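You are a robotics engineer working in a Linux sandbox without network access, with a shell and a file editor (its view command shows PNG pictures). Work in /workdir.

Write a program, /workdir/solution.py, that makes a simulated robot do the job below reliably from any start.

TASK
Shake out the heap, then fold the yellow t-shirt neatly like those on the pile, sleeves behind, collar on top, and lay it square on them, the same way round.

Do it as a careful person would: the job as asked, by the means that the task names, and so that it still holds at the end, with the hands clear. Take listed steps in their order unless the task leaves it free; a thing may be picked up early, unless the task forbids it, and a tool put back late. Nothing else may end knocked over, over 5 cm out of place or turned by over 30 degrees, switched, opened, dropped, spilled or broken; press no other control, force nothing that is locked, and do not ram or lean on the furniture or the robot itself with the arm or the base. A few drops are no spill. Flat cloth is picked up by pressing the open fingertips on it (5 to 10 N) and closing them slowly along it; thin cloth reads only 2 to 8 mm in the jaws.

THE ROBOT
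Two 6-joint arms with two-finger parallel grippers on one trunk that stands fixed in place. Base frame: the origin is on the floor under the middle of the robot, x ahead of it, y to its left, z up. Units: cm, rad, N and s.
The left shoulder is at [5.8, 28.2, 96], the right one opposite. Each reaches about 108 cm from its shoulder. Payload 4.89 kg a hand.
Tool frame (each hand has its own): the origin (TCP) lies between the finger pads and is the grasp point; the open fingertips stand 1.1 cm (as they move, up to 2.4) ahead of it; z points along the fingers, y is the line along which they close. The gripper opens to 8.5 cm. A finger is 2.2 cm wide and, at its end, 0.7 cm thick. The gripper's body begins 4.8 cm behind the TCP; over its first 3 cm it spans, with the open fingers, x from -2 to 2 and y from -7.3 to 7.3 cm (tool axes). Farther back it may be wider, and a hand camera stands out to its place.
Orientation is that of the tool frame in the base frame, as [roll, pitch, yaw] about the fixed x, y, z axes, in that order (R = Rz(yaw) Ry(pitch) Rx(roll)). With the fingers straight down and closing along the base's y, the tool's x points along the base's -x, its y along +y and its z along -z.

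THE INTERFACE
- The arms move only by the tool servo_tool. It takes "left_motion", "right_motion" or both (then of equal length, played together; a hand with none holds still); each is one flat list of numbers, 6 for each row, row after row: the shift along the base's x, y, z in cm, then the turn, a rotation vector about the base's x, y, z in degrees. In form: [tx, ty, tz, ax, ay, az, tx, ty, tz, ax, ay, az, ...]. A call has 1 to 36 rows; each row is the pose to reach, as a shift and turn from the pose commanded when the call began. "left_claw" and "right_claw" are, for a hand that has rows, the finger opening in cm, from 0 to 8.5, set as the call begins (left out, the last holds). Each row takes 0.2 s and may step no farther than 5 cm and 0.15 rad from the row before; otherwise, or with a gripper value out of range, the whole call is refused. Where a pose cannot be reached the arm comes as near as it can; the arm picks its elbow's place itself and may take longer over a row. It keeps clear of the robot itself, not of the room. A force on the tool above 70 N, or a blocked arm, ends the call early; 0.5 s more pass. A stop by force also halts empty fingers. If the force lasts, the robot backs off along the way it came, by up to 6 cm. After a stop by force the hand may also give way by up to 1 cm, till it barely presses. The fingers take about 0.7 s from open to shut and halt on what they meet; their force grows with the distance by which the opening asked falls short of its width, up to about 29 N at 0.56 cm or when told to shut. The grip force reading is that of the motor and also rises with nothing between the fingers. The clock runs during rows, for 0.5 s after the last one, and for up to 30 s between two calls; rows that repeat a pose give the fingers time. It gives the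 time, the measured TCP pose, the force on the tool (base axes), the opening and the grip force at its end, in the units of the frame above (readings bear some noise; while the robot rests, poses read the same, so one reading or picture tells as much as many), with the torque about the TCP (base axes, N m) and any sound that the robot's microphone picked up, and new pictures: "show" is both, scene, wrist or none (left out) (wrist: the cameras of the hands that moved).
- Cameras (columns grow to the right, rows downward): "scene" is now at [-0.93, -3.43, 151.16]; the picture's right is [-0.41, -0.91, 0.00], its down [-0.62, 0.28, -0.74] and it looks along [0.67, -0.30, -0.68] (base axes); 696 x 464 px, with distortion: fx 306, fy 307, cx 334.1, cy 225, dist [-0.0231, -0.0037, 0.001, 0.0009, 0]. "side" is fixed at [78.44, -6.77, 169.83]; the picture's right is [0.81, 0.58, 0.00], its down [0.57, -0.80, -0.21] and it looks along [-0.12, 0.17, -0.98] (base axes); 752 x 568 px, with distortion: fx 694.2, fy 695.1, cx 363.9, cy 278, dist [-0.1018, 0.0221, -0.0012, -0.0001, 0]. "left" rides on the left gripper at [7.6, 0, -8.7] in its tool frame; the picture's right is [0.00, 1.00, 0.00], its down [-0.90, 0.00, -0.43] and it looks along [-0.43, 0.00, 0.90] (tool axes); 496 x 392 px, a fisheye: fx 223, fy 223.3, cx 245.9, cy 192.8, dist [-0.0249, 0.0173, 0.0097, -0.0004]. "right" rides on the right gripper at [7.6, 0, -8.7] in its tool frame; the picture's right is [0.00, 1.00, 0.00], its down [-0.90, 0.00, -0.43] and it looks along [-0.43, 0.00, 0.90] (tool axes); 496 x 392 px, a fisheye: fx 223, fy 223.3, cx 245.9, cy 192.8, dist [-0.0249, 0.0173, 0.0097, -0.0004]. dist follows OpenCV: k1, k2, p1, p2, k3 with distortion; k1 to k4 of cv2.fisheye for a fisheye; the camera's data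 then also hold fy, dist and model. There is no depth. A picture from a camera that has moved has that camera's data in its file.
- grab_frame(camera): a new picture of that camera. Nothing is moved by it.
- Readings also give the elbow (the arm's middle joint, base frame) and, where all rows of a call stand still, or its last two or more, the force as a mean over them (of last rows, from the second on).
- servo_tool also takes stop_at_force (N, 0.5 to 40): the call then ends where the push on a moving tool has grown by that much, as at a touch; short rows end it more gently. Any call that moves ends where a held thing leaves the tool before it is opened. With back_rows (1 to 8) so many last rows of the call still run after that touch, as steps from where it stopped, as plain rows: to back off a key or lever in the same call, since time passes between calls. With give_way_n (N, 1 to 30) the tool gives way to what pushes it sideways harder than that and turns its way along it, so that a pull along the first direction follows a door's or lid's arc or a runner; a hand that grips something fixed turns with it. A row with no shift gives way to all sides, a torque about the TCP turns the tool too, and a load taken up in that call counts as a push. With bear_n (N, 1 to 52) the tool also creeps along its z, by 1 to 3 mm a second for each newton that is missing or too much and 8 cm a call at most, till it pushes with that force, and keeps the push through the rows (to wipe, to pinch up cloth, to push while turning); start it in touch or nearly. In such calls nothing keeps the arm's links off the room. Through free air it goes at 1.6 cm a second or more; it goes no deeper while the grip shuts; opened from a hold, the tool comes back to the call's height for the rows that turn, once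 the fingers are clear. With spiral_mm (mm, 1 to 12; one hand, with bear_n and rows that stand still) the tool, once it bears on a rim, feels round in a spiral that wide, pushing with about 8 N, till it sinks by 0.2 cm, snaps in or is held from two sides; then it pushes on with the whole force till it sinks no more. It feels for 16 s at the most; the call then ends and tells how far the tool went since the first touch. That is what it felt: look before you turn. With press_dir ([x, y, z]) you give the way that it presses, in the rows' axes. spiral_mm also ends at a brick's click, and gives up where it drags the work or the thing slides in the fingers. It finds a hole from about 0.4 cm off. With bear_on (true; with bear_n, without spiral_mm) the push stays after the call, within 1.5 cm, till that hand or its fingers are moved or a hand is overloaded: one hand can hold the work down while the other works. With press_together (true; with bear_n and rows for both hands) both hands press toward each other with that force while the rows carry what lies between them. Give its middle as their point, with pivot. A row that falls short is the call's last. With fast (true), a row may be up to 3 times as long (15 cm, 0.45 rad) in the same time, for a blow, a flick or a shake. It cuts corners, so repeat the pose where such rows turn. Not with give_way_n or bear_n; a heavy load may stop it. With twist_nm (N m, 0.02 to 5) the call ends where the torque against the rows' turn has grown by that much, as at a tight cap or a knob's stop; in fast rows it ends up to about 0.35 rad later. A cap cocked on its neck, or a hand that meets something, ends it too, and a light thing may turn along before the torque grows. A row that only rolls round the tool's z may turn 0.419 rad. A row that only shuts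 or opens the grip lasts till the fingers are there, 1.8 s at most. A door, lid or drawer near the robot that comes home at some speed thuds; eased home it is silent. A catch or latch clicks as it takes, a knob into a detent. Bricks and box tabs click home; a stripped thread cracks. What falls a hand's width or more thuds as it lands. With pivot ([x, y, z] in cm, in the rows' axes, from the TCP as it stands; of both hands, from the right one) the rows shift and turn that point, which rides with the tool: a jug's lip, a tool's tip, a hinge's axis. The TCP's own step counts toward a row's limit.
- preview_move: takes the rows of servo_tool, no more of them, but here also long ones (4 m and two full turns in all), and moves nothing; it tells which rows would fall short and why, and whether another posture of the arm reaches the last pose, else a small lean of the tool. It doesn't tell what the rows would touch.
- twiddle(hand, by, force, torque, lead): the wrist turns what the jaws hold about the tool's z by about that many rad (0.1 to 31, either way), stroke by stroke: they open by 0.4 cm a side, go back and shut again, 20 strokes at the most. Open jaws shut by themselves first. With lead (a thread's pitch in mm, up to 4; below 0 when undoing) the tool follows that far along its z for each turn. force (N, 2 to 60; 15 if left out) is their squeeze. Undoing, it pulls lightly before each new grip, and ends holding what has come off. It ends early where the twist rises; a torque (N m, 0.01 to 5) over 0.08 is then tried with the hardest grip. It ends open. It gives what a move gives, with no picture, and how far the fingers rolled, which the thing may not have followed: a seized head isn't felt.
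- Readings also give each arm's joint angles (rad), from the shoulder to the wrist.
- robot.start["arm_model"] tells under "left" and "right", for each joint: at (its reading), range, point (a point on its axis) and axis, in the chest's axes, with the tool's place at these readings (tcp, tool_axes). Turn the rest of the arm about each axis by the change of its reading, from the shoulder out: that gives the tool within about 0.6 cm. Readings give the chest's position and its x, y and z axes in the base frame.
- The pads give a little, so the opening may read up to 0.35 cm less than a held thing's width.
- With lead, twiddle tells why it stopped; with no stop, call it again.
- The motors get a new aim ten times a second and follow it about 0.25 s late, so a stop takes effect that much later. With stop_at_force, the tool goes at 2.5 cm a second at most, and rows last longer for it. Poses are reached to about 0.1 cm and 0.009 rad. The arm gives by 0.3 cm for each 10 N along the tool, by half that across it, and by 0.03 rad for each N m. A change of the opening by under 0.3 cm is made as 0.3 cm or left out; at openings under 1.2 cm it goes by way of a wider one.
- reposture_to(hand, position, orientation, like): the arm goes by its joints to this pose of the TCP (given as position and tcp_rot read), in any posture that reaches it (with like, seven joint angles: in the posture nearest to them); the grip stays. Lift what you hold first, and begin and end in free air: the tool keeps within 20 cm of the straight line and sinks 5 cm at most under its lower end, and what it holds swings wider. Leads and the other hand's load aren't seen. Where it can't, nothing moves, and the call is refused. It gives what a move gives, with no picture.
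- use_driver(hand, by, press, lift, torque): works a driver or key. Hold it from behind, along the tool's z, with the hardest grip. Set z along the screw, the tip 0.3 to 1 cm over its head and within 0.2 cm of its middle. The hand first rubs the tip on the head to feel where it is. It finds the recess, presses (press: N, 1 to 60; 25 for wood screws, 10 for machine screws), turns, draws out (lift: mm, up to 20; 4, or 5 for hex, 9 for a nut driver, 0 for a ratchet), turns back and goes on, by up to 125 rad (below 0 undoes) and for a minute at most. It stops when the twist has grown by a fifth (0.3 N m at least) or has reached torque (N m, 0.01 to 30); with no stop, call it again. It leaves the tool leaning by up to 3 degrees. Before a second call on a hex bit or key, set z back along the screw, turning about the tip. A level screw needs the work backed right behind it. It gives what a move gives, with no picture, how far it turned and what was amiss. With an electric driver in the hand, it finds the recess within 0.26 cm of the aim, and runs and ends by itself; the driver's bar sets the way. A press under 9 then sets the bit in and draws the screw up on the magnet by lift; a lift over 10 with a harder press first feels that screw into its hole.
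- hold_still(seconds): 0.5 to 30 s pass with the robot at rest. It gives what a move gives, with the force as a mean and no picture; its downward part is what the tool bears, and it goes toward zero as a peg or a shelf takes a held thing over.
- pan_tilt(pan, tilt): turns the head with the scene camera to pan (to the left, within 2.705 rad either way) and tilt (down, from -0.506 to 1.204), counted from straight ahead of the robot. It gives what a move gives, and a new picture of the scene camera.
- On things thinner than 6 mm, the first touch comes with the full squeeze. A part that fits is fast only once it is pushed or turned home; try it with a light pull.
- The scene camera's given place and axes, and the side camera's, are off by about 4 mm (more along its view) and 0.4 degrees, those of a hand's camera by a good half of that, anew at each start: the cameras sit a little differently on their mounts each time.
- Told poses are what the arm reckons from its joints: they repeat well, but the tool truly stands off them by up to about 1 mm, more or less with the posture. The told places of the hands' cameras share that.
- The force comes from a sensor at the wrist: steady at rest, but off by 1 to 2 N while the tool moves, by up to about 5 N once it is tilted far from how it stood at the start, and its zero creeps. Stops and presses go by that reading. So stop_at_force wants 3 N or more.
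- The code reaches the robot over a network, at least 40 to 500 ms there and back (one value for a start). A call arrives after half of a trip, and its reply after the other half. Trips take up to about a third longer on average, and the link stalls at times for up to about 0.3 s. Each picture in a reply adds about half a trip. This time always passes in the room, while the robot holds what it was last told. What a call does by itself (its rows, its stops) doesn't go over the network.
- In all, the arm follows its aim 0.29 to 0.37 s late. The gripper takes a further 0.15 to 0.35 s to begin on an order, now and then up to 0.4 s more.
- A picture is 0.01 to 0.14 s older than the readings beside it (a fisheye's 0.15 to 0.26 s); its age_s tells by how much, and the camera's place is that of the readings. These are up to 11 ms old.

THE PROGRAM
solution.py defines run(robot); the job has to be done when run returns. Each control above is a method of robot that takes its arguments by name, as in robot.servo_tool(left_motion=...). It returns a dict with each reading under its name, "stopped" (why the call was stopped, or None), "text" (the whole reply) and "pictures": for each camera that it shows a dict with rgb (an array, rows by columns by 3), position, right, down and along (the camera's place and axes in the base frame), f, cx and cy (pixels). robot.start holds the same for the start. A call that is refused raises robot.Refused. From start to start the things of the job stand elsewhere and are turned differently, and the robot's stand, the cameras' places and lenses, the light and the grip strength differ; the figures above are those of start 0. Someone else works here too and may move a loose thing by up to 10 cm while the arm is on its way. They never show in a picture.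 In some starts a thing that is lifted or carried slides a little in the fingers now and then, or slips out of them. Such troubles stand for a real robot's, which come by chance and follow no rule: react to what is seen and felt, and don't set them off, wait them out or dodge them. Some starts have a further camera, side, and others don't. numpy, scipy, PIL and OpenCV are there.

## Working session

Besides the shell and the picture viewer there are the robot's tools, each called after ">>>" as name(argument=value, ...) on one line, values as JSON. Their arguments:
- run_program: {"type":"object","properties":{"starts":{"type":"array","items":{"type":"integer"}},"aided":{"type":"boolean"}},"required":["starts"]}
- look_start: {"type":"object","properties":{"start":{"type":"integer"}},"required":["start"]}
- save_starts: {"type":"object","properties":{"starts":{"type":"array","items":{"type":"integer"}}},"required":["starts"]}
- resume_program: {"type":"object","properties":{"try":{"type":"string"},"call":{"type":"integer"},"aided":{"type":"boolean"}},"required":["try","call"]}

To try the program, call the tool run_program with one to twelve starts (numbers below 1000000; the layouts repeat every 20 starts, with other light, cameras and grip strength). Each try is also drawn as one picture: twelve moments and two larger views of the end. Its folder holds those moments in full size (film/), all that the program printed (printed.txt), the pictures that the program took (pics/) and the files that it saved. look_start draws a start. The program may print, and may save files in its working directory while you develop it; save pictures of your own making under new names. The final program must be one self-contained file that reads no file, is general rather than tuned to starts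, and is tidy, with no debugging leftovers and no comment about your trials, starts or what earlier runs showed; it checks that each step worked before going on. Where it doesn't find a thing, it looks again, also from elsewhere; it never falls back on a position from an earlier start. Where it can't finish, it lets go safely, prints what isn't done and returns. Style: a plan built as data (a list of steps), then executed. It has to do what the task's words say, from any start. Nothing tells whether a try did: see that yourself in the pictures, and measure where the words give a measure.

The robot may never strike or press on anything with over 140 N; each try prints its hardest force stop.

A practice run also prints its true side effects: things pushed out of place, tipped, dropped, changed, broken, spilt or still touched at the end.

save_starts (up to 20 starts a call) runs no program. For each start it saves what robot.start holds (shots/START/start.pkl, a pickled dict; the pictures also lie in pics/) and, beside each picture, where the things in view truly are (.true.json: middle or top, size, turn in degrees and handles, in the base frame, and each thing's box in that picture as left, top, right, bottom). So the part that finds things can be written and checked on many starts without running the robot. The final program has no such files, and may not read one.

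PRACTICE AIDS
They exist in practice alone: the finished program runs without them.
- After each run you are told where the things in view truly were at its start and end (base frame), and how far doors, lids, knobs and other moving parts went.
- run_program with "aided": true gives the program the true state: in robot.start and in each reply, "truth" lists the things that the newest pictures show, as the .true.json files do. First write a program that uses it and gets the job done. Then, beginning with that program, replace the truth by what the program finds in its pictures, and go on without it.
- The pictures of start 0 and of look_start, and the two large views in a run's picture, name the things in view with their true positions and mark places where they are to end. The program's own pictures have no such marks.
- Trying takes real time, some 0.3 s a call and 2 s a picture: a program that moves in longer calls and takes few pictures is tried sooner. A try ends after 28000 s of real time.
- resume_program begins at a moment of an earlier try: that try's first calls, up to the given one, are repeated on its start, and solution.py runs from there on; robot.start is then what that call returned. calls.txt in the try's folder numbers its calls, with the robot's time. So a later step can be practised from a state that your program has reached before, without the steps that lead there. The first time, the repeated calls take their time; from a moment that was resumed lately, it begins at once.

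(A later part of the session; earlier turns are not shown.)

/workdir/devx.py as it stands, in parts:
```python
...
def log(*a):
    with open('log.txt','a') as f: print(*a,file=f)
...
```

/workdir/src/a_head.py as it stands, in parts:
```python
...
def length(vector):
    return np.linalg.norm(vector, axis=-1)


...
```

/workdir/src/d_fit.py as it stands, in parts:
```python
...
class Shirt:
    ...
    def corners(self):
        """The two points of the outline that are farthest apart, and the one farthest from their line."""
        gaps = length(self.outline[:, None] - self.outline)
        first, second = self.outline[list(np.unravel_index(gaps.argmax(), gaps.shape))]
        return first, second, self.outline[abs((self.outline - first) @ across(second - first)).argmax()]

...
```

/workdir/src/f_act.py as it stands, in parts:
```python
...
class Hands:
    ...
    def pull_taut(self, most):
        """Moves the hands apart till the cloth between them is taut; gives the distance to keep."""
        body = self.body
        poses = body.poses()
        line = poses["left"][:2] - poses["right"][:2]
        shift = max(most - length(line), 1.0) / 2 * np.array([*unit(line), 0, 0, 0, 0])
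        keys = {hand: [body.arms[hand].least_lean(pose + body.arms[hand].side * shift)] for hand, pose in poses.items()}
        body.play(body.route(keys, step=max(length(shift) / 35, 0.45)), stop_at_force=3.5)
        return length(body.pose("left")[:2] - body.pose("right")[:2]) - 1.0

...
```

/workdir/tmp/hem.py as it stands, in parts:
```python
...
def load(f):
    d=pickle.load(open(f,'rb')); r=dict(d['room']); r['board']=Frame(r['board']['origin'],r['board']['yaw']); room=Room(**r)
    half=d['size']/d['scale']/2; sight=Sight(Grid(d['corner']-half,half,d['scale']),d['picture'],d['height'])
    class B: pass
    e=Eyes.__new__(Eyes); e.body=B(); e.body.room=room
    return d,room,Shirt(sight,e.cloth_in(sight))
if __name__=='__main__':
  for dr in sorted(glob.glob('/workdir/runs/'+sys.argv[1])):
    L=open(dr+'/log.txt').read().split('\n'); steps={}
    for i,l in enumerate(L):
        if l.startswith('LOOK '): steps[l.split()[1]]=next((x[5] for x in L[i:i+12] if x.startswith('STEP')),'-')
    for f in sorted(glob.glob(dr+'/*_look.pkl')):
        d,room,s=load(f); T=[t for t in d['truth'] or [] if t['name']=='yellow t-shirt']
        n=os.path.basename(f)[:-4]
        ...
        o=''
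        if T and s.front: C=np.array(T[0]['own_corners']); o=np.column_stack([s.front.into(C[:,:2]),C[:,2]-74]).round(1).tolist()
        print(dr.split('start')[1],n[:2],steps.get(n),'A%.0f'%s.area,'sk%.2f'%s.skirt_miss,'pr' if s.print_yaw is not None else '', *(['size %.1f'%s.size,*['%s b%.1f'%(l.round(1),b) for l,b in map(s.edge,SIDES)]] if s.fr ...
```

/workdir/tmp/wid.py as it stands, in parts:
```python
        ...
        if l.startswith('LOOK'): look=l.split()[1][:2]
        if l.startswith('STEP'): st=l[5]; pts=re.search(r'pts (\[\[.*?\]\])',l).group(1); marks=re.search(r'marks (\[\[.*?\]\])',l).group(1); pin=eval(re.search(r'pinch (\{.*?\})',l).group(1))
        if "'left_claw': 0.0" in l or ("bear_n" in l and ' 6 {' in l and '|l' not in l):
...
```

View /workdir/tmp/a.png

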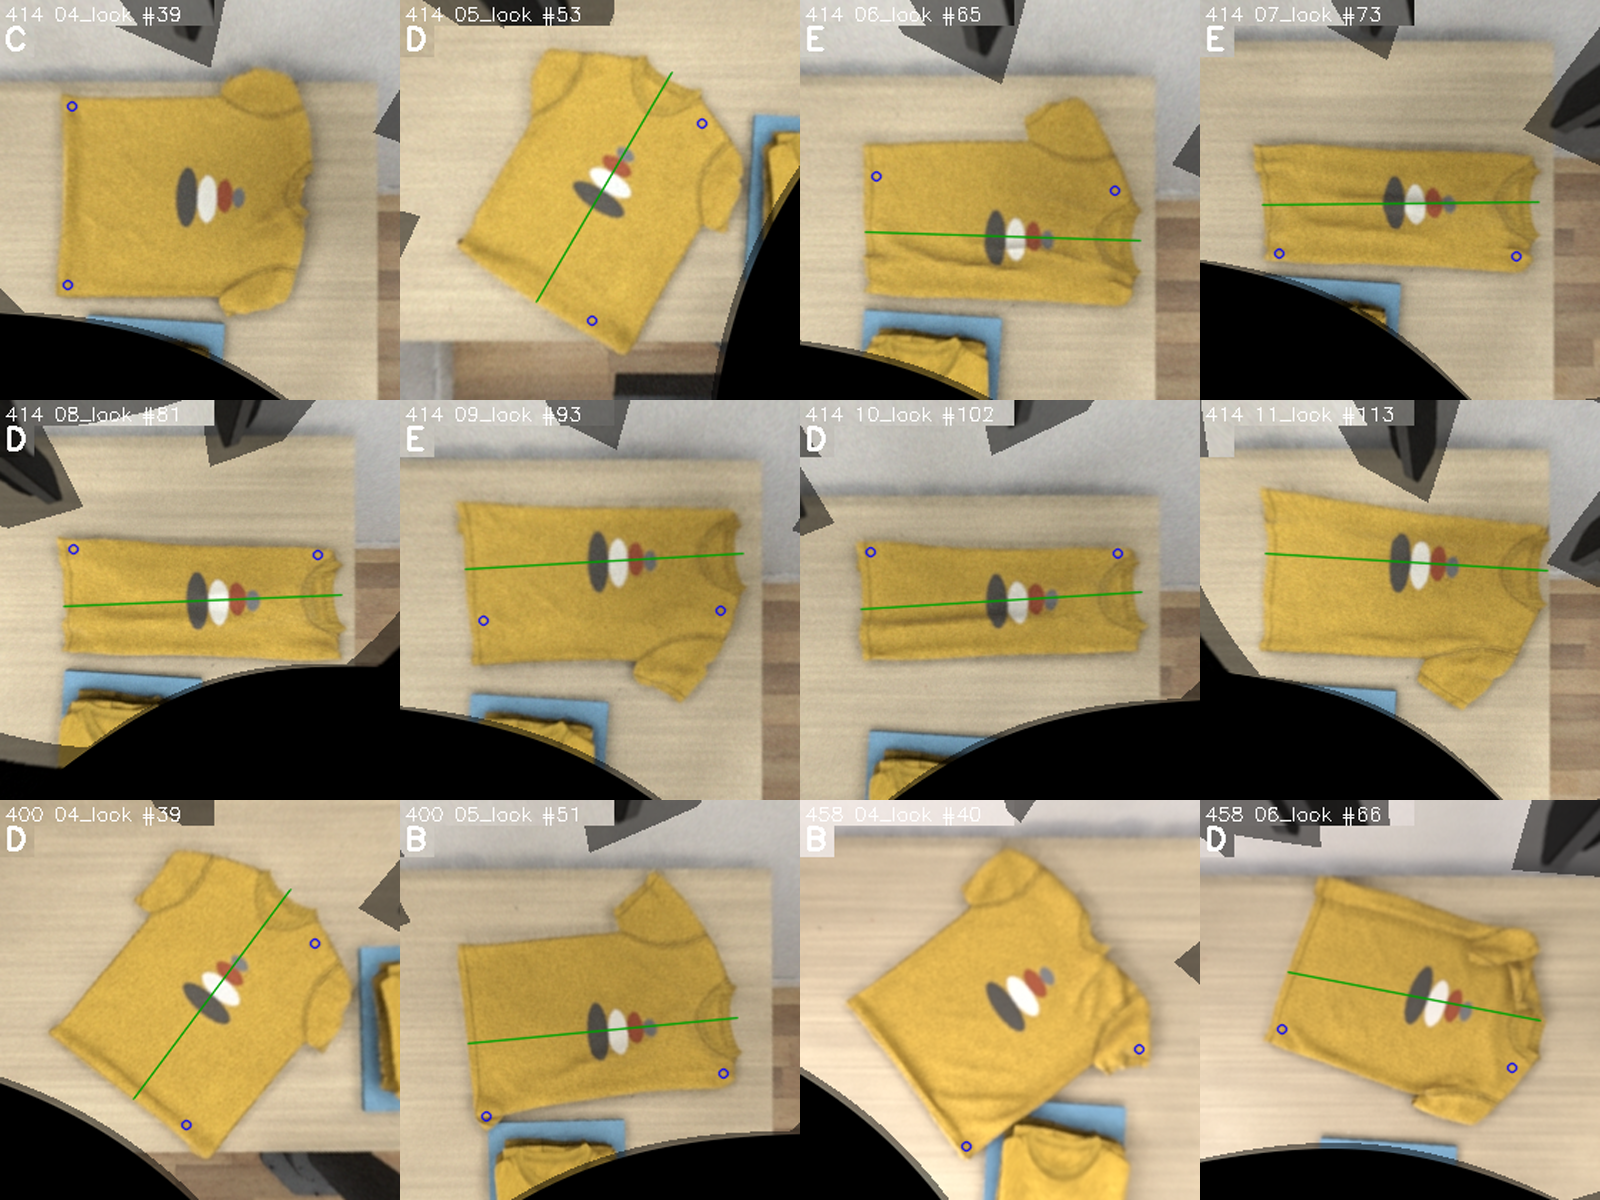

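View /workdir/tmp/b.png

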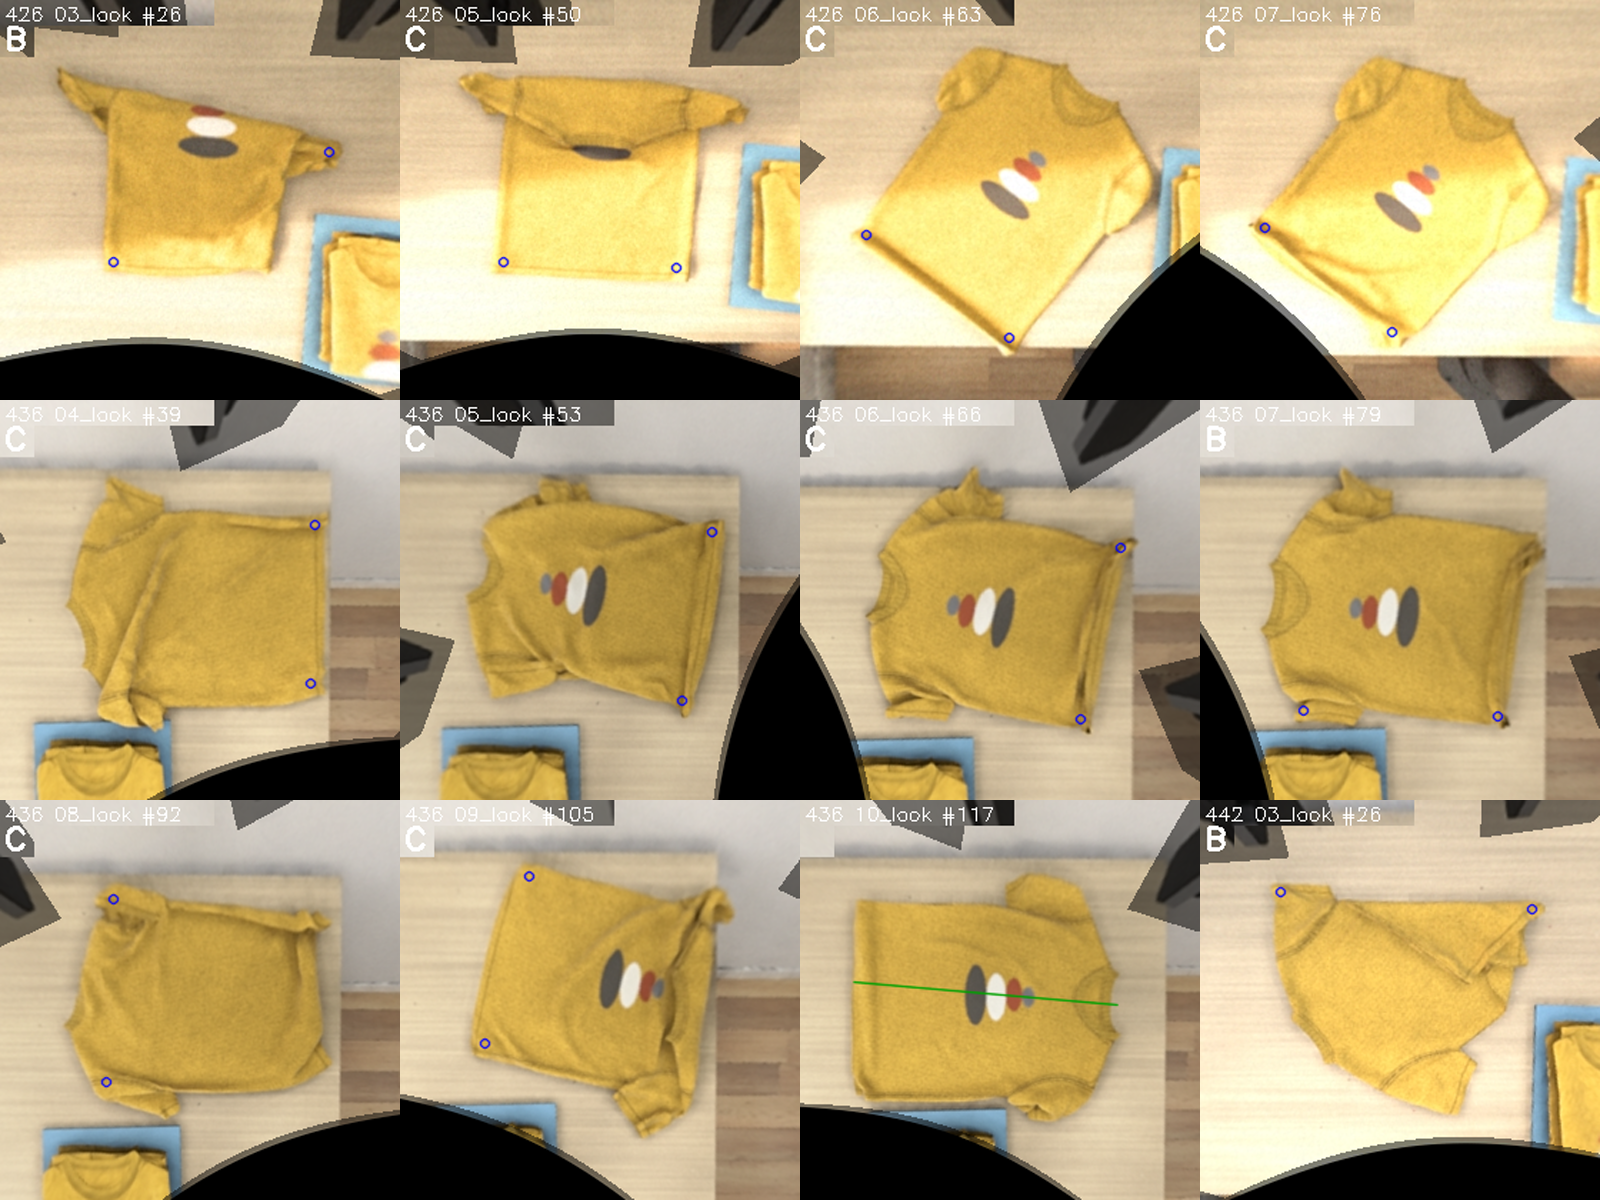

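```bash
cd /workdir; cat > tmp/bst.py <<'EOF'
import sys; sys.argv.append('x'); __name__='m'
exec(open('/workdir/tmp/hem.py').read())
import re
for dr in sorted(glob.glob('/workdir/runs/'+sys.argv[1])):
    L=open(dr+'/log.txt').read().split('\n'); steps={}
    for i,l in enumerate(L):
        if l.startswith('LOOK '):
            j=next((j for j in range(i+1,min(i+12,len(L))) if L[j].startswith('STEP')),None)
            if j:
                taut=next((x for x in L[j:j+12] if 'stop_at_force' in x),None); sp=0
                if taut: P=[eval(x) for x in re.findall(r'\|. (\[.*?\])',taut)]; sp=length(np.subtract(*P))
                steps[l.split()[1]]=(L[j][5],np.array(eval(re.search(r'pts (\[\[.*?\]\])',L[j]).group(1))),sp)
    out=[]
    for f in sorted(glob.glob(dr+'/*_look.pkl')):
        n=os.path.basename(f)[:-4]
        if n not in steps: continue
        st,P,sp=steps[n]
        if st not in 'AB': out.append(st); 
        if st not in 'AB': continue
        d,room,s=load(f); T=[t for t in d['truth'] or [] if t['name']=='yellow t-shirt'][0]
        C=np.array(T['own_corners']+[T['neck']])[:,:2]; names=['H1','H2','S2','S1','N']
        def who(p): g=length(C-p); return '%s:%.0f'%(names[g.argmin()],g.min())
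        c=s.corners()
        out.append('%s(%s|%.0f)'%(st,' '.join(map(who,P)),sp)+('' if st=='A' else '[%s a%.0f]'%(' '.join(map(who,c)),s.area)))
    print(dr.split('runs/')[1],' '.join(out))
EOF
python3 tmp/bst.py '015_*' > tmp/b15.txt & python3 tmp/bst.py '009_*' > tmp/b09.txt; wait; cat tmp/b15.txt tmp/b09.txt
```

```text
015_start400 A(S2:1|0) B(S1:2 S2:2|51)[S1:0 S2:4 H1:7 a531] C D B(H2:1 N:9|45)[H2:0 S1:1 N:10 a1413] B(H2:4 N:6|0)[H1:1 N:6 H2:5 a1308] B(H2:4 N:6|47)[H1:1 N:6 H2:4 a1302] B(H1:2 S1:1|41)[H1:1 N:10 S1:1 a1361] A(H2:3|0)
015_start405 A(S2:1|0) B(S1:1 S2:2|52)[S1:1 S2:3 H1:6 a583] C D E F
015_start414 A(S2:1|0) B(S1:2 S2:0|54)[S1:1 S2:2 N:4 a457] C C D E E D E D
015_start421 A(S2:2|0) B(S1:2 S2:1|50)[S1:1 S2:1 N:7 a546] B(H1:1 S2:1|52)[S1:1 S2:1 H1:1 a534] B(S1:3 S2:1|51)[H1:0 S2:1 S1:2 a1126] C D E F
015_start426 A(S2:1|0) B(S1:2 S2:4|51)[S1:0 S2:5 H1:5 a476] B(H1:3 S2:3|52)[S1:1 S2:4 H1:1 a939] B(S1:3 S2:1|48)[H1:1 S2:1 S1:3 a1128] C C C B(S1:4 S2:5|40)[H1:1 S2:7 S1:5 a1507]
015_start436 A(S2:1|0) B(S1:2 S2:1|50)[S1:1 S2:2 N:4 a520] B(S1:2 H1:2|41)[S1:1 S2:2 H1:1 a538] C C C B(S1:2 H1:1|37)[S2:1 H1:1 S1:1 a1535] C C
015_start442 A(S2:4|0) B(S1:2 H2:11|46)[S1:0 H2:12 S2:1 a621] B(S1:2 H2:10|50)[S1:0 S2:2 H2:11 a1240] B(S1:1 H2:9|50)[S1:1 S2:2 H2:10 a1307] B(S1:1 H2:9|50)[S1:1 S2:2 H2:10 a1338] B(S1:1 H2:7|48)[S1:1 S2:2 H2:8 a1362] A(S1:2|0) B(S2:2 S1:1|55)[S2:1 S1:2 H1:16 a704] C
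015_start449 A(S1:3|0) B(H2:2 S1:3|47)[H2:1 S1:5 N:10 a477] B(H1:1 S1:3|31)[H2:1 S1:5 H1:2 a530] B(S1:4 S2:6|39)[H2:1 S1:5 S2:7 a825] B(S2:1 H1:5|52)[S2:1 S1:5 H1:7 a515] B(S1:0 S2:1|52)[H1:8 S2:2 S1:2 a559] C D
015_start458 A(S2:1|0) B(S1:2 S2:1|53)[S1:1 S2:2 N:9 a539] C B(H2:2 S2:2|39)[H2:0 S1:4 S2:1 a1508] B(H1:2 S1:4|40)[H1:0 S2:1 S1:6 a1478] D E D E F
015_start463 A(S2:1|0) B(S1:1 S2:2|53)[S1:1 S2:4 N:7 a544] C D E F
015_start473 A(S2:1|0) B(S1:2 S2:0|54)[S1:0 S2:2 N:6 a580] B(H1:2 S2:3|52)[S1:1 S2:2 H1:0 a448] B(S1:1 S2:6|42)[H1:1 S2:7 S1:1 a1095] C C C B(H1:2 H2:4|37)[H2:6 S1:5 H1:1 a1294]
015_start479 A(S2:1|0) B(S1:2 S2:2|52)[S1:1 S2:3 H1:7 a599] B(H1:2 S2:1|52)[S1:0 S2:2 H1:0 a590] B(S1:2 S2:1|52)[H1:0 S2:1 S1:1 a1097] C D E F
009_start200 A(S2:1|0) B(S1:1 S2:2|53)[S1:1 S2:4 H1:3 a565] B(H1:1 S2:0|48)[S1:1 S2:2 H1:1 a992] B(S1:2 S2:1|48)[H1:1 S2:1 S1:0 a1106] C
009_start207 A(S2:1|0) B(S1:2 S2:3|54)[S1:1 S2:4 H1:7 a556] B(S1:1 S2:2|54)[S1:2 S2:3 H1:1 a577] B(S1:1 S2:1|55)[S1:2 S2:2 H1:1 a566] A(S2:3|0) B(H1:1 S2:2|55)[H1:2 S2:3 S1:10 a651] B(S1:2 S2:0|51)[H1:1 S2:2 S1:0 a1166] C D
009_start221 A(S2:1|0) B(S1:1 S2:2|53)[S1:1 S2:4 H1:8 a612] C C C B(H2:1 S2:2|35)[H2:1 S1:6 S2:3 a1447] B(S1:1 S2:4|48)[H1:1 S2:5 S1:2 a1356] C D
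009_start228 A(S2:1|0) B(S1:2 S2:2|53)[S1:2 S2:3 N:5 a575] B(S1:1 S2:1|51)[S1:1 H2:0 S2:3 a1005]
009_start242 A(S2:5|0) B(S1:1 H2:8|52)[S1:3 H2:9 N:1 a613] B(S2:1 H2:1|40)[S1:2 H2:1 S2:2 a1365] C D E F
009_start249 A(S2:1|0) B(S1:1 S2:3|53)[S1:1 S2:4 H2:9 a558] B(S1:2 S2:2|55)[S1:1 S2:4 H1:1 a726] B(H1:2 S2:3|48)[S1:1 S2:4 H1:0 a911] A(S1:2|0) B(H2:1 S1:1|55)[H2:3 S1:2 N:13 a760] B(S2:2 S1:1|51)[H2:2 S1:0 S2:1 a1199] C
009_start263 A(S2:2|0) B(S1:2 S2:2|52)[S1:1 S2:2 H1:5 a454] B(S1:2 S2:1|54)[S1:0 S2:2 H1:0 a681] B(H1:2 S2:1|48)[S1:1 S2:2 H1:0 a793] A(S2:2|0) B(H1:2 S2:2|55)[H1:0 S2:4 H2:6 a732] B(S1:1 S2:1|48)[H1:1 S2:3 S1:0 a1164] C
009_start271 A(S2:1|0) B(S1:2 S2:0|50)[S1:1 S2:2 N:5 a613] B(S1:2 S2:1|53)[S1:0 S2:2 H1:0 a542] B(S1:2 S2:0|55)[S1:0 S2:2 H1:0 a509] A(S2:4|0) B(S1:1 S2:1|55)[S1:2 S2:2 H1:1 a687] C D
009_start284 A(S2:1|0) B(S1:1 S2:3|53)[S1:1 S2:4 H1:6 a557] C D E D E D E C
009_start292 A(S2:1|0) B(S1:2 S2:3|53)[S1:2 S2:4 N:6 a642] B(S1:1 S2:1|54)[S1:2 S2:1 H1:1 a533] B(S1:1 S2:1|55)[S1:2 S2:2 H1:1 a528] A(S2:4|0) B(H1:1 S2:1|55)[H1:1 S2:1 N:11 a725] B(S1:2 S2:1|50)[H1:0 S2:1 S1:0 a1183] C
009_start305 A(S2:1|0) B(S1:2 S2:1|53)[S1:1 S2:2 N:8 a632] C C C D B(H2:3 N:4|48)[H1:11 N:4 H2:3 a1272] B(H2:1 N:1|48)[H2:1 S1:0 N:2 a1299]
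009_start317 A(S2:0|0) B(S1:0 S2:3|53)[S1:1 S2:5 H1:8 a540] C C D D C
```

```bash
cd /workdir; grep -B4 -A3 RECOVER runs/015_start449/log.txt | cut -c1-420; grep -B5 -A3 RECOVER runs/015_start400/log.txt | cut -c1-300; grep -E '^STEP' runs/015_start473/log.txt runs/015_start458/log.txt runs/015_start449/log.txt| cut -c1-330; python3 - <<'EOF'
import pickle,glob,json
L=json.load(open('/workdir/layouts.json'))
for d in sorted(glob.glob('/workdir/runs/015_*')):
    r=pickle.load(open(d+'/01_look.pkl','rb'))['room']; k=int(d.split('start')[1]); l=L[str(k%20)]
    print(k,[round(float(x),1) for x in (r['height'],r['front']-l['xb']+80,r['back']-l['xb'],r['right']-l['ye'],r['left']-l['ye'],r['pile_top'])],len(r['clutter']))
EOF
```

```text
#42 servo 6 {'bear_n': 7.5, 'left_claw': 0.0} c0.0 w1488 t141.3  |l [65.4, 51.3, 76.4] (-63, 0, 0) F[3.4, 1.4, 6.2] w0.53 |r [31.8, 51.3, 76.9] (89, 0, 30) F[1.4, 1.0, 7.8] w0.37
#43 servo 30 {} c0.2 w1619 t148.3  |l [38.4, 76.6, 126.1] (25, 0, 0) F[0.4, -0.4, -0.3] w0.53 |r [38.5, 42.9, 126.0] (179, 15, 38) F[-0.9, -0.5, -0.4] w0.37
#44 servo 21 {'stop_at_force': 3.5} c0.0 w1660 t150.7 stopped in row 8 (left hand): the force on the tool changed by as much |l [38.4, 79.2, 126.0] (25, 0, 0) F[0.5, -3.3, -0.6] w0.53 |r [38.4, 40.4, 126.0] (179, 15, 39) F[-1.0, 2.6, 0.0] w0.37 stopped in row 8 (left hand): the force on the tool changed by as much as was asked; the commanded pose now lies on the row's line, as far along as the tool got
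#45 servo 8 {} c0.1 w1684 t152.2  |l [31.2, 78.9, 122.8] (26, -3, 4) F[0.5, -3.0, 0.2] w0.53 |r [33.2, 40.6, 123.6] (179, 0, 33) F[-0.8, 3.0, -0.2] w0.37 right hand out of reach, approached as far as the arm can: row 3 (row 3: the arm would meet the other arm; short by 2.1 cm and 0.105 rad)
RECOVER a move fell short
#46 servo 1 {} c0.0 w1712 t153.8  |r [33.2, 40.5, 123.6] (179, 0, 33) F[-0.6, 0.2, 0.3] w4.05
#47 servo 2 {} c0.0 w1726 t154.8  |r [33.2, 40.5, 125.0] (179, 0, 34) F[-0.9, -0.1, 0.3] w4.05 right hand out of reach, approached as far as the arm can: row 1 (row 1: the arm would meet the other arm; short by 3.1 cm and 0.052 rad)
#48 servo 29 {} c0.2 w1820 t161.5  |l [77.2, 32.0, 132.4] (9, 17, -2) F[0.4, -0.5, -0.5] w0.48 |r [57.7, -46.6, 107.9] (-5, 0, 0) F[-0.1, 0.5, -0.2] w4.05
--
#58 servo 22 {} c0.1 w2182 t196.4  |l [38.6, 69.6, 126.0] (121, 4, 3) F[-0.5, 0.2, -0.2] w0.48 |r [38.6, 49.9, 126.0] (-172, 17, 50) F[-1.2, -0.7, 0.0] w0.48
#59 servo 35 {'stop_at_force': 3.5} c0.0 w2295 t204.7 stopped in row 35 (right hand): the force on the tool changed by as mu |l [38.6, 85.7, 126.0] (121, 4, 3) F[-0.1, -3.3, 0.3] w0.48 |r [38.6, 33.9, 126.0] (-172, 17, 51) F[-1.1, 2.5, -0.3] w0.48 stopped in row 35 (right hand): the force on the tool changed by as much as was asked; the commanded pose now lies on the row's line, as far along as the tool got
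#60 servo 11 {'fast': True} c0.0 w2341 t207.7  |l [38.5, 85.6, 126.0] (121, 4, 3) F[-0.8, -2.4, 0.0] w0.48 |r [38.6, 33.9, 125.9] (-172, 17, 51) F[-1.4, 2.1, -0.1] w0.48
#61 servo 13 {} c0.1 w2374 t210.2  |l [28.1, 85.3, 121.3] (121, 2, -7) F[0.1, -2.6, 0.9] w0.48 |r [29.0, 34.2, 121.7] (167, -2, 24) F[-1.1, 2.6, -0.5] w0.48 right hand out of reach, approached as far as the arm can: row 8 (row 8: the arm would meet the other arm; short by 0.9 cm and 0.052 rad)
RECOVER a move fell short
#62 servo 1 {} c0.0 w2398 t212.0  |r [29.0, 34.1, 121.6] (166, -2, 25) F[-0.6, 0.3, -0.3] w4.0
#63 servo 2 {} c0.0 w2405 t213.0  |r [29.0, 34.1, 122.0] (166, -2, 25) F[-0.9, -0.1, -0.1] w4.0 right hand out of reach, approached as far as the arm can: row 1 (row 1: the arm would meet the other arm; short by 4.1 cm and 0.0 rad)
#64 servo 26 {} c0.1 w2468 t219.1  |l [77.2, 32.0, 132.4] (10, 17, -2) F[-0.7, 0.4, -0.6] w0.23 |r [57.8, -46.6, 108.0] (-4, 0, 0) F[-0.7, 0.8, 0.3] w4.0
#65 servo 19 {'left_claw': 4.0, 'show': 'wrist'} c0.6 w2053 t207.4  |l [67.9, 71.4, 85.6] (34, 0, 0) F[-0.3, 0.1, -0.1] w4.03 |r [65.0, 27.8, 85.8] (105, 0, 7) F[-0.6, -0.5, -0.3] w4.09
      own [[42.2, 74.1, 74.2], [64.6, 73.2, 75.3], [54.5, 39.6, 74.8], [38.1, 37.5, 74.8]] neck [59.5, 27.1, 74.4] open 0.72 top 77.3
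#66 servo 3 {} c0.0 w2075 t209.7  |l [67.8, 71.4, 76.8] (34, 0, 0) F[0.3, -0.1, 1.9] w4.03 |r [65.0, 27.7, 77.0] (105, -1, 4) F[-0.1, -0.6, 7.6] w4.03
#67 servo 2 {'bear_n': 6.8} c0.0 w2095 t210.8  |l [67.8, 71.4, 76.7] (34, 0, 0) F[0.5, -0.2, 5.0] w4.03 |r [65.0, 27.7, 77.0] (105, -1, 4) F[-0.1, -0.3, 7.3] w4.03
#68 servo 6 {'bear_n': 6.8, 'left_claw': 0.0} c0.0 w2175 t215.4  |l [68.0, 71.2, 76.8] (34, 0, 0) F[-1.1, 2.1, 6.5] w0.48 |r [65.0, 27.6, 77.2] (105, -1, 5) F[-2.9, 2.2, 5.9] w0.08
RECOVER the cloth is not in the fingers
#69 servo 1 {'left_claw': 4.0} c0.0 w2207 t217.8  |l [67.9, 71.2, 76.9] (34, 0, 0) F[0.1, 0.4, -0.1] w4.0 |r [65.0, 27.6, 77.3] (105, -1, 5) F[0.2, -0.7, -0.3] w4.0
#70 servo 2 {} c0.0 w2216 t219.0  |l [68.0, 71.1, 85.5] (34, 0, 0) F[-0.5, 0.1, -0.2] w4.0 |r [65.2, 27.4, 85.8] (105, 0, 7) F[0.1, -0.6, -0.7] w4.0
#71 servo 19 {'left_claw': 8.5, 'show': 'wrist'} c0.1 w2225 t223.7  |l [60.6, 51.2, 114.8] (9, 0, 0) F[-0.3, -0.3, -0.1] w8.51 |r [57.8, -46.5, 108.1] (-5, 0, 0) F[0.1, 0.3, 0.0] w8.51
runs/015_start473/log.txt:STEP A pts [[62.8, 48.4]] marks [[0.0, 0.0]] pinch {'left': [63.0, 48.0, 77.0, -9.0, 0.0, -0.0]} centre [67. 24.] angle -10 side 1.0 span 0.0
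runs/015_start473/log.txt:STEP B pts [[83.0, 61.5], [67.3, 21.6]] marks [[-25, 34], [25, 34]] pinch {'left': [83.0, 62.0, 77.0, 67.0, 0.0, 0.0], 'right': [67.0, 22.0, 77.0, 41.0, 0.0, 0.0]} centre [93. 42.] angle 82 side 1.0 span 50.0
runs/015_start473/log.txt:STEP B pts [[83.1, 39.5], [90.0, 19.5]] marks [[-17, 34], [17, 34]] pinch {'left': [83.0, 39.0, 77.0, -12.0, 0.0, -0.0], 'right': [89.0, 19.0, 77.0, 54.0, 27.0, 36.0]} centre [93. 40.] angle 75 side 1.0 span 34.0
runs/015_start473/log.txt:STEP B pts [[70.5, 58.1], [80.5, 21.0]] marks [[-17, 34], [17, 34]] pinch {'left': [71.0, 58.0, 76.0, -53.0, 0.0, -0.0], 'right': [80.0, 21.0, 76.0, 65.0, 9.0, 18.0]} centre [93. 40.] angle 75 side 1.0 span 34.0
runs/015_start473/log.txt:STEP C pts [[60.1, 33.8], [67.6, 64.2]] marks [[15.8, 1.7], [-15.8, 1.7]] pinch {'right': [60.0, 33.0, 76.0, 76.0, 2.0, 10.0], 'left': [68.0, 64.0, 76.0, 76.0, 0.0, 0.0]} centre [61. 50.] angle 38 side -1.0 span 31.6
runs/015_start473/log.txt:STEP C pts [[48.6, 39.8], [73.7, 60.6]] marks [[15.8, 1.7], [-15.8, 1.7]] pinch {'right': [48.0, 40.0, 76.0, 40.0, 4.0, 3.0], 'left': [74.0, 61.0, 76.0, 40.0, 0.0, 0.0]} centre [61. 50.] angle 38 side -1.0 span 31.6
runs/015_start473/log.txt:STEP C pts [[47.9, 40.3], [73.0, 60.8]] marks [[15.8, 1.7], [-15.8, 1.7]] pinch {'right': [48.0, 40.0, 76.0, 39.0, 4.0, 3.0], 'left': [73.0, 61.0, 76.0, 39.0, 0.0, 0.0]} centre [61. 50.] angle 38 side -1.0 span 31.6
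runs/015_start473/log.txt:STEP B pts [[73.3, 61.6], [46.9, 40.7]] marks [[-17, 34], [17, 34]] pinch {'left': [73.0, 62.0, 76.0, 69.0, 0.0, 0.0], 'right': [46.0, 41.0, 76.0, -8.0, 15.0, -2.0]} centre [93. 40.] angle 75 side 1.0 span 34.0
runs/015_start458/log.txt:STEP A pts [[69.5, 22.3]] marks [[0.0, 0.0]] pinch {'left': [69.0, 22.0, 77.0, -2.0, 0.0, -0.0]} centre [66. 26.] angle -30 side 1.0 span 0.0
runs/015_start458/log.txt:STEP B pts [[95.2, 51.7], [65.6, 24.6]] marks [[-25, 34], [25, 34]] pinch {'left': [95.0, 52.0, 77.0, 28.0, 0.0, 0.0], 'right': [66.0, 25.0, 77.0, 17.0, 0.0, 0.0]} centre [76. 64.] angle 82 side 1.0 span 50.0
runs/015_start458/log.txt:STEP C pts [[48.1, 49.6], [48.7, 77.7]] marks [[15.8, 1.7], [-15.8, 1.7]] pinch {'right': [48.0, 49.0, 77.0, 81.0, 4.0, 25.0], 'left': [49.0, 78.0, 77.0, 89.0, 0.0, 0.0]} centre [66. 60.] angle 38 side -1.0 span 31.6
runs/015_start458/log.txt:STEP B pts [[53.3, 51.1], [70.3, 20.9]] marks [[-17, 34], [17, 34]] pinch {'left': [53.0, 51.0, 77.0, -3.0, 0.0, -0.0], 'right': [70.0, 21.0, 77.0, 62.0, 0.0, 0.0]} centre [98. 30.] angle 75 side 1.0 span 34.0
runs/015_start458/log.txt:STEP B pts [[81.6, 59.7], [63.7, 29.7]] marks [[-17, 34], [17, 34]] pinch {'left': [82.0, 60.0, 77.0, -82.0, 0.0, -0.0], 'right': [64.0, 30.0, 77.0, 25.0, 5.0, 2.0]} centre [98. 30.] angle 75 side 1.0 span 34.0
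runs/015_start458/log.txt:STEP D pts [[80.8, 53.5], [74.1, 13.2]] marks [[10.0, 1.0], [9.1, 41.8]] pinch {'left': [81.0, 53.0, 77.0, 79.0, 0.0, 0.0], 'right': [74.0, 13.0, 77.0, 79.0, 0.0, 0.0]} centre [64. 38.] angle 90 side -1.0 span 40.8
runs/015_start458/log.txt:STEP E pts [[82.4, 54.7], [80.5, 14.7]] marks [[-7.6, 3.0], [-8.4, 43.0]] pinch {'left': [82.0, 55.0, 77.0, 86.0, 0.0, 0.0], 'right': [80.0, 14.0, 77.0, 86.0, 1.0, 10.0]} centre [80. 35.] angle 87 side 1.0 span 40.0
runs/015_start458/log.txt:STEP D pts [[65.1, 57.0], [63.5, 15.4]] marks [[10.0, 2.6], [7.8, 44.2]] pinch {'left': [65.0, 57.0, 77.0, 85.0, 0.0, 0.0], 'right': [63.0, 15.0, 77.0, 85.0, 0.0, 0.0]} centre [66. 34.] angle 90 side -1.0 span 41.7
runs/015_start458/log.txt:STEP E pts [[83.8, 53.1], [81.9, 12.1]] marks [[-8.5, 3.0], [-8.4, 44.0]] pinch {'left': [84.0, 53.0, 77.0, 87.0, 0.0, 0.0], 'right': [82.0, 12.0, 77.0, 87.0, 0.0, 10.0]} centre [82. 33.] angle 87 side 1.0 span 41.0
runs/015_start458/log.txt:STEP F pts [[79.8, 33.7], [67.2, 33.6]] marks [[-6.3, 0.0], [6.3, 0.0]] pinch {'left': [80.0, 34.0, 77.0, 0.0, -15.0, -0.0], 'right': [67.0, 33.0, 77.0, 15.0, 19.0, 5.0]} centre [36. 36.] angle 86 side -1.0 span 12.6
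runs/015_start449/log.txt:STEP A pts [[83.7, 1.7]] marks [[0.0, 0.0]] pinch {'left': [84.0, 2.0, 77.0, 33.0, 0.0, 0.0]} centre [82. -0.] angle 10 side 1.0 span 0.0
runs/015_start449/log.txt:STEP B pts [[76.0, 35.4], [83.1, -1.8]] marks [[-25, 34], [25, 34]] pinch {'left': [76.0, 35.0, 77.0, 76.0, 0.0, 0.0], 'right': [83.0, -2.0, 77.0, -39.0, 0.0, -0.0]} centre [66. 56.] angle 90 side 1.0 span 50.0
runs/015_start449/log.txt:STEP B pts [[52.2, 54.5], [67.9, 34.5]] marks [[-17, 34], [17, 34]] pinch {'left': [52.0, 55.0, 77.0, 0.0, 0.0, 0.0], 'right': [68.0, 34.0, 77.0, 106.0, -11.0, 39.0]} centre [62. 62.] angle 98 side 1.0 span 34.0
runs/015_start449/log.txt:STEP B pts [[65.5, 51.4], [31.9, 52.2]] marks [[-17, 34], [17, 34]] pinch {'left': [66.0, 51.0, 77.0, -64.0, 0.0, -0.0], 'right': [32.0, 51.0, 77.0, 89.0, 0.0, 30.0]} centre [60. 60.] angle 90 side 1.0 span 34.0
runs/015_start449/log.txt:STEP B pts [[72.7, 39.6], [65.4, 21.4]] marks [[-17, 34], [17, 34]] pinch {'left': [73.0, 40.0, 77.0, 100.0, -0.0, 0.0], 'right': [65.0, 21.0, 77.0, 165.0, -0.0, 0.0]} centre [60. 60.] angle 90 side 1.0 span 34.0
runs/015_start449/log.txt:STEP B pts [[66.6, 45.6], [83.6, 3.8]] marks [[-17, 34], [17, 34]] pinch {'left': [67.0, 46.0, 77.0, -5.0, 0.0, -0.0], 'right': [84.0, 4.0, 77.0, 110.0, -0.0, 0.0]} centre [62. 62.] angle 98 side 1.0 span 34.0
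runs/015_start449/log.txt:STEP C pts [[35.2, 47.7], [32.2, 77.4]] marks [[15.8, 1.7], [-15.8, 1.7]] pinch {'left': [32.0, 77.0, 77.0, 96.0, -0.0, 0.0], 'right': [35.0, 47.0, 77.0, 96.0, -3.0, 30.0]} centre [80. 36.] angle 0 side -1.0 span 31.6
runs/015_start449/log.txt:STEP D pts [[89.5, 35.5], [87.8, -4.5]] marks [[-10.0, 2.0], [-9.1, 42.0]] pinch {'left': [89.0, 35.0, 77.0, -91.0, -0.0, -0.0], 'right': [88.0, -4.0, 77.0, 89.0, 0.0, 0.0]} centre [92. 12.] angle 90 side 1.0 span 40.0
400 [73.6, -1.2, 1.3, -0.2, 148.3, 78.2] 22
405 [73.6, 7.3, 2.4, -0.4, 148.2, 78.6] 23
414 [73.8, 0.0, 1.4, -1.9, 146.4, 78.8] 21
421 [74.0, -1.8, -0.9, -0.5, 147.4, 79.0] 19
426 [73.6, -1.1, 0.7, 12.6, 143.3, 79.4] 23
436 [73.4, -3.0, -1.4, -1.4, 147.7, 78.6] 21
442 [73.6, 2.4, 0.3, -0.6, 145.9, 78.4] 24
449 [74.2, -0.4, 1.0, -0.4, 146.6, 78.6] 21
458 [74.0, -0.9, 1.1, 27.2, 148.7, 79.4] 21
463 [73.2, -2.7, -1.0, 0.5, 149.8, 79.0] 20
473 [74.0, -1.5, 0.2, 0.3, 149.1, 79.2] 22
479 [73.6, -0.6, 1.3, -0.0, 149.3, 79.4] 25
```

```bash
cd /workdir; python3 - <<'EOF'
import pickle,glob
for f in sorted(glob.glob('runs/015_start458/*.pkl')):
    d=pickle.load(open(f,'rb')); print(f[-11:],[(t['name'][:6],t.get('centre') or t.get('middle'),t.get('turn',t.get('yaw'))) for t in d['truth'] if 'folded' in t['name']])
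print(d['truth'][1])
EOF
grep -E '^#(2[6-9]|3[0-9]|4[0-9]|5[0-3]) ' runs/015_start458/log.txt | cut -c1-230; ls runs/015_start458/film runs/015_start458/pics | head -40
```

```text
01_look.pkl []
02_look.pkl []
03_look.pkl [('folded', [46.4, 35.6, 77.9], -92.0), ('folded', [47.3, 35.8, 75.8], -95.0)]
04_look.pkl []
05_look.pkl []
06_look.pkl []
07_look.pkl []
08_look.pkl [('folded', [45.6, 35.8, 77.9], -99.0), ('folded', [46.8, 35.0, 75.8], -101.0)]
09_look.pkl []
10_look.pkl [('folded', [45.6, 35.8, 77.9], -99.0), ('folded', [46.8, 35.0, 75.8], -101.0)]
11_pile.pkl [('folded', [45.6, 35.8, 77.9], -99.0), ('folded', [46.8, 35.0, 75.8], -101.0)]
12_pile.pkl [('folded', [45.6, 35.8, 77.9], -99.0), ('folded', [46.8, 35.0, 75.8], -101.0)]
{'name': 'folded yellow t-shirt', 'centre': [45.6, 35.8, 77.9], 'size': [21.5, 24.4, 2.1], 'yaw': -99.0, 'tilt': 0, 'foot_top_z': [76.9, 78.9]}
#26 servo 2 {} c0.0 w1019 t81.4  |l [79.8, 89.3, 86.9] (68, 0, 0) F[-0.6, 0.6, 0.1] w4.03 |r [73.1, 38.1, 86.8] (57, 27, 32) F[-0.5, 0.4, 0.2] w4.0
#27 servo 21 {'left_claw': 8.5, 'show': 'wrist'} c0.1 w1027 t86.3  |l [65.0, 65.1, 104.7] (66, 0, 0) F[-0.7, 0.0, 0.3] w8.51 |r [57.8, -46.6, 108.0] (-5, 0, 0) F[-0.2, 0.5, 0.0] w8.51
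#28 servo 23 {'left_claw': 4.0, 'show': 'wrist'} c1.3 w1038 t93.0  |l [48.8, 77.7, 85.7] (88, 0, 0) F[-0.5, 0.6, -0.2] w4.0 |r [47.9, 49.0, 85.7] (81, 5, 27) F[-0.9, 0.1, 1.5] w4.0
#29 servo 3 {} c0.0 w1044 t94.3  |l [48.7, 77.7, 76.7] (88, 0, 0) F[-0.3, 0.8, 1.0] w4.0 |r [48.0, 49.0, 76.8] (81, 5, 27) F[-0.8, 0.1, 1.5] w4.0
#30 servo 2 {'bear_n': 7.7} c0.0 w1055 t95.4  |l [48.7, 77.7, 76.5] (88, 0, 0) F[-0.3, 0.6, 3.5] w4.0 |r [48.1, 49.0, 76.6] (81, 5, 27) F[-0.6, 1.0, 5.5] w4.03
#31 servo 6 {'bear_n': 7.7, 'left_claw': 0.0} c0.0 w1149 t102.0  |l [49.0, 77.8, 76.6] (88, 0, 0) F[-2.4, 0.4, 6.6] w0.32 |r [48.2, 49.0, 76.8] (81, 5, 27) F[-2.2, 0.1, 7.1] w0.35
#32 servo 25 {} c0.0 w1217 t107.7  |l [92.2, 49.7, 128.3] (38, 36, 3) F[-2.4, 1.3, -1.0] w0.32 |r [69.4, 32.2, 128.2] (30, 38, 45) F[-1.3, 0.1, 1.6] w0.35
#33 servo 11 {'stop_at_force': 3.5} c0.0 w1235 t109.6 stopped in row 6 (left hand): the force on the tool changed by as much |l [93.5, 50.8, 128.3] (38, 38, 3) F[-4.3, -0.6, -0.6] w0.32 |r [68.0, 31.2, 128.1] (30, 38, 45) F[1.5, 1
#34 servo 11 {'fast': True} c0.0 w1270 t112.5  |l [93.5, 50.7, 128.2] (37, 38, 3) F[-4.2, -0.2, -0.7] w0.32 |r [68.1, 31.1, 128.2] (29, 38, 45) F[2.0, 2.1, 1.4] w0.35
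#35 servo 6 {} c0.0 w1288 t114.4  |l [102.6, 38.0, 122.6] (37, 48, -1) F[-3.9, -0.3, -0.9] w0.32 |r [77.8, 19.2, 122.6] (30, 32, 27) F[1.5, 1.1, 0.4] w0.35
#36 servo 19 {} c0.0 w1358 t119.8  |l [79.0, 69.1, 77.8] (37, 0, 0) F[-1.1, -0.3, 0.3] w0.32 |r [54.2, 50.0, 78.2] (30, 16, 31) F[2.2, -2.1, 9.9] w0.35
#37 servo 1 {'left_claw': 4.0} c0.0 w1392 t123.1  |l [78.9, 69.2, 77.8] (37, 0, 0) F[0.2, 0.3, -0.4] w4.03 |r [54.0, 50.1, 78.6] (30, 16, 30) F[-0.6, 0.9, 6.9] w4.03
#38 servo 2 {} c0.0 w1401 t124.1  |l [78.9, 69.2, 86.8] (37, 0, 0) F[0.1, 0.4, -0.2] w4.03 |r [54.2, 50.1, 86.8] (30, 19, 37) F[-0.5, 0.7, 1.4] w4.03
#39 servo 23 {'left_claw': 8.5, 'show': 'wrist'} c0.1 w1411 t129.6  |l [81.4, 44.6, 109.8] (46, 0, 0) F[-0.8, 0.9, 0.7] w8.51 |r [57.7, -46.5, 108.0] (-5, 0, 0) F[-0.1, -0.1, 0.3] w8.51
#40 servo 13 {'left_claw': 8.5, 'show': 'wrist'} c0.2 w1417 t133.2  |l [78.9, 45.4, 118.9] (-42, 0, 0) F[0.0, 1.4, -0.5] w8.51 |r [57.9, -46.6, 108.0] (-4, 0, 0) F[0.3, 0.0, 0.5] w8.51
#41 servo 18 {'left_claw': 4.0, 'show': 'wrist'} c1.3 w1427 t138.9  |l [53.4, 51.1, 85.7] (-3, 0, 0) F[0.2, 0.8, 0.4] w4.0 |r [70.2, 20.9, 85.7] (62, 1, 2) F[0.0, 0.3, 0.4] w4.03
#42 servo 3 {} c0.0 w1433 t140.2  |l [53.3, 51.2, 76.6] (-3, 0, 0) F[-0.1, 0.3, 0.5] w4.0 |r [70.2, 21.0, 76.8] (62, 0, 0) F[-0.3, -0.3, 0.8] w4.06
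#43 servo 2 {'bear_n': 7.4} c0.0 w1446 t141.3  |l [53.3, 51.1, 76.5] (-3, 0, 0) F[-0.5, 0.0, 5.7] w4.0 |r [70.2, 21.0, 76.5] (62, 0, 0) F[-0.5, -0.3, 5.6] w4.06
#44 servo 6 {'bear_n': 7.4, 'left_claw': 0.0} c0.0 w1546 t148.0  |l [53.4, 51.3, 76.7] (-3, 0, 0) F[0.8, -1.6, 7.4] w0.35 |r [70.3, 21.2, 76.7] (62, 0, 0) F[-0.8, -2.4, 9.0] w0.35
#45 servo 20 {} c0.0 w1622 t152.9  |l [82.0, 52.0, 126.2] (-47, 11, 1) F[-0.6, -0.3, 0.0] w0.35 |r [73.2, 18.6, 126.2] (18, 31, 27) F[-0.9, 0.1, 0.3] w0.35
#46 servo 20 {'stop_at_force': 3.5} c0.0 w1652 t154.9 stopped in row 7 (right hand): the force on the tool changed by as muc |l [82.6, 54.0, 126.3] (-47, 13, 1) F[-1.9, -2.8, 0.7] w0.35 |r [72.5, 16.5, 126.1] (18, 31, 28) F[-0.2, 
#47 servo 11 {'fast': True} c0.0 w1699 t158.1  |l [82.5, 54.1, 126.4] (-47, 14, 2) F[-1.5, -2.3, -0.3] w0.38 |r [72.5, 16.5, 126.1] (18, 31, 28) F[-0.4, 2.4, -0.2] w0.35
#48 servo 6 {} c0.0 w1725 t160.0  |l [68.7, 57.0, 119.5] (-47, 0, 0) F[-0.7, -1.0, 0.0] w0.35 |r [58.9, 20.6, 119.6] (18, 7, 9) F[0.0, 1.4, 0.6] w0.35
#49 servo 19 {} c0.0 w1799 t164.9  |l [103.4, 47.8, 77.8] (-47, 23, 1) F[-1.9, -1.2, 0.5] w0.35 |r [93.6, 11.3, 77.8] (18, 30, 18) F[0.1, 1.2, 0.1] w0.35
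#50 servo 1 {'left_claw': 4.0} c0.0 w1819 t166.3  |l [103.4, 47.9, 77.8] (-47, 23, 1) F[-0.7, 0.3, -0.2] w4.03 |r [93.6, 11.3, 77.8] (18, 30, 18) F[-0.6, -0.3, 0.0] w4.03
#51 servo 2 {} c0.0 w1831 t167.6  |l [103.4, 47.9, 86.8] (-47, 23, 1) F[-0.9, 0.1, 0.4] w4.03 |r [93.6, 11.3, 86.8] (18, 30, 18) F[-0.8, -0.3, 0.1] w4.03
#52 servo 18 {'left_claw': 8.5, 'show': 'wrist'} c0.1 w1846 t172.7  |l [86.2, 32.6, 109.8] (-6, 0, 0) F[0.1, 0.0, 0.2] w8.51 |r [57.8, -46.6, 108.1] (-5, 0, 0) F[0.0, 0.7, -0.2] w8.51
#53 servo 7 {'left_claw': 8.5, 'show': 'wrist'} c0.2 w1851 t175.0  |l [80.2, 28.0, 113.8] (-49, 0, 0) F[-0.4, 0.7, 0.2] w8.51 |r [57.8, -46.6, 108.1] (-5, 0, 0) F[0.1, 0.2, -0.2] w8.51
runs/015_start458/film:
00_0s.png
01_24s.png
02_53s.png
03_72s.png
04_93s.png
05_114s.png
06_148s.png
07_181s.png
08_213s.png
09_254s.png
10_324s.png
11_379s.png

runs/015_start458/pics:
000_left.json
000_left.png
000_right.json
000_right.png
000_scene.json
000_scene.png
000_side.json
000_side.png
001_left.json
001_left.png
001_right.json
001_right.png
002_left.json
002_left.png
002_right.json
002_right.png
004_left.json
004_left.png
004_right.json
004_right.png
005_left.json
005_left.png
005_right.json
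005_right.png
019_left.json
```

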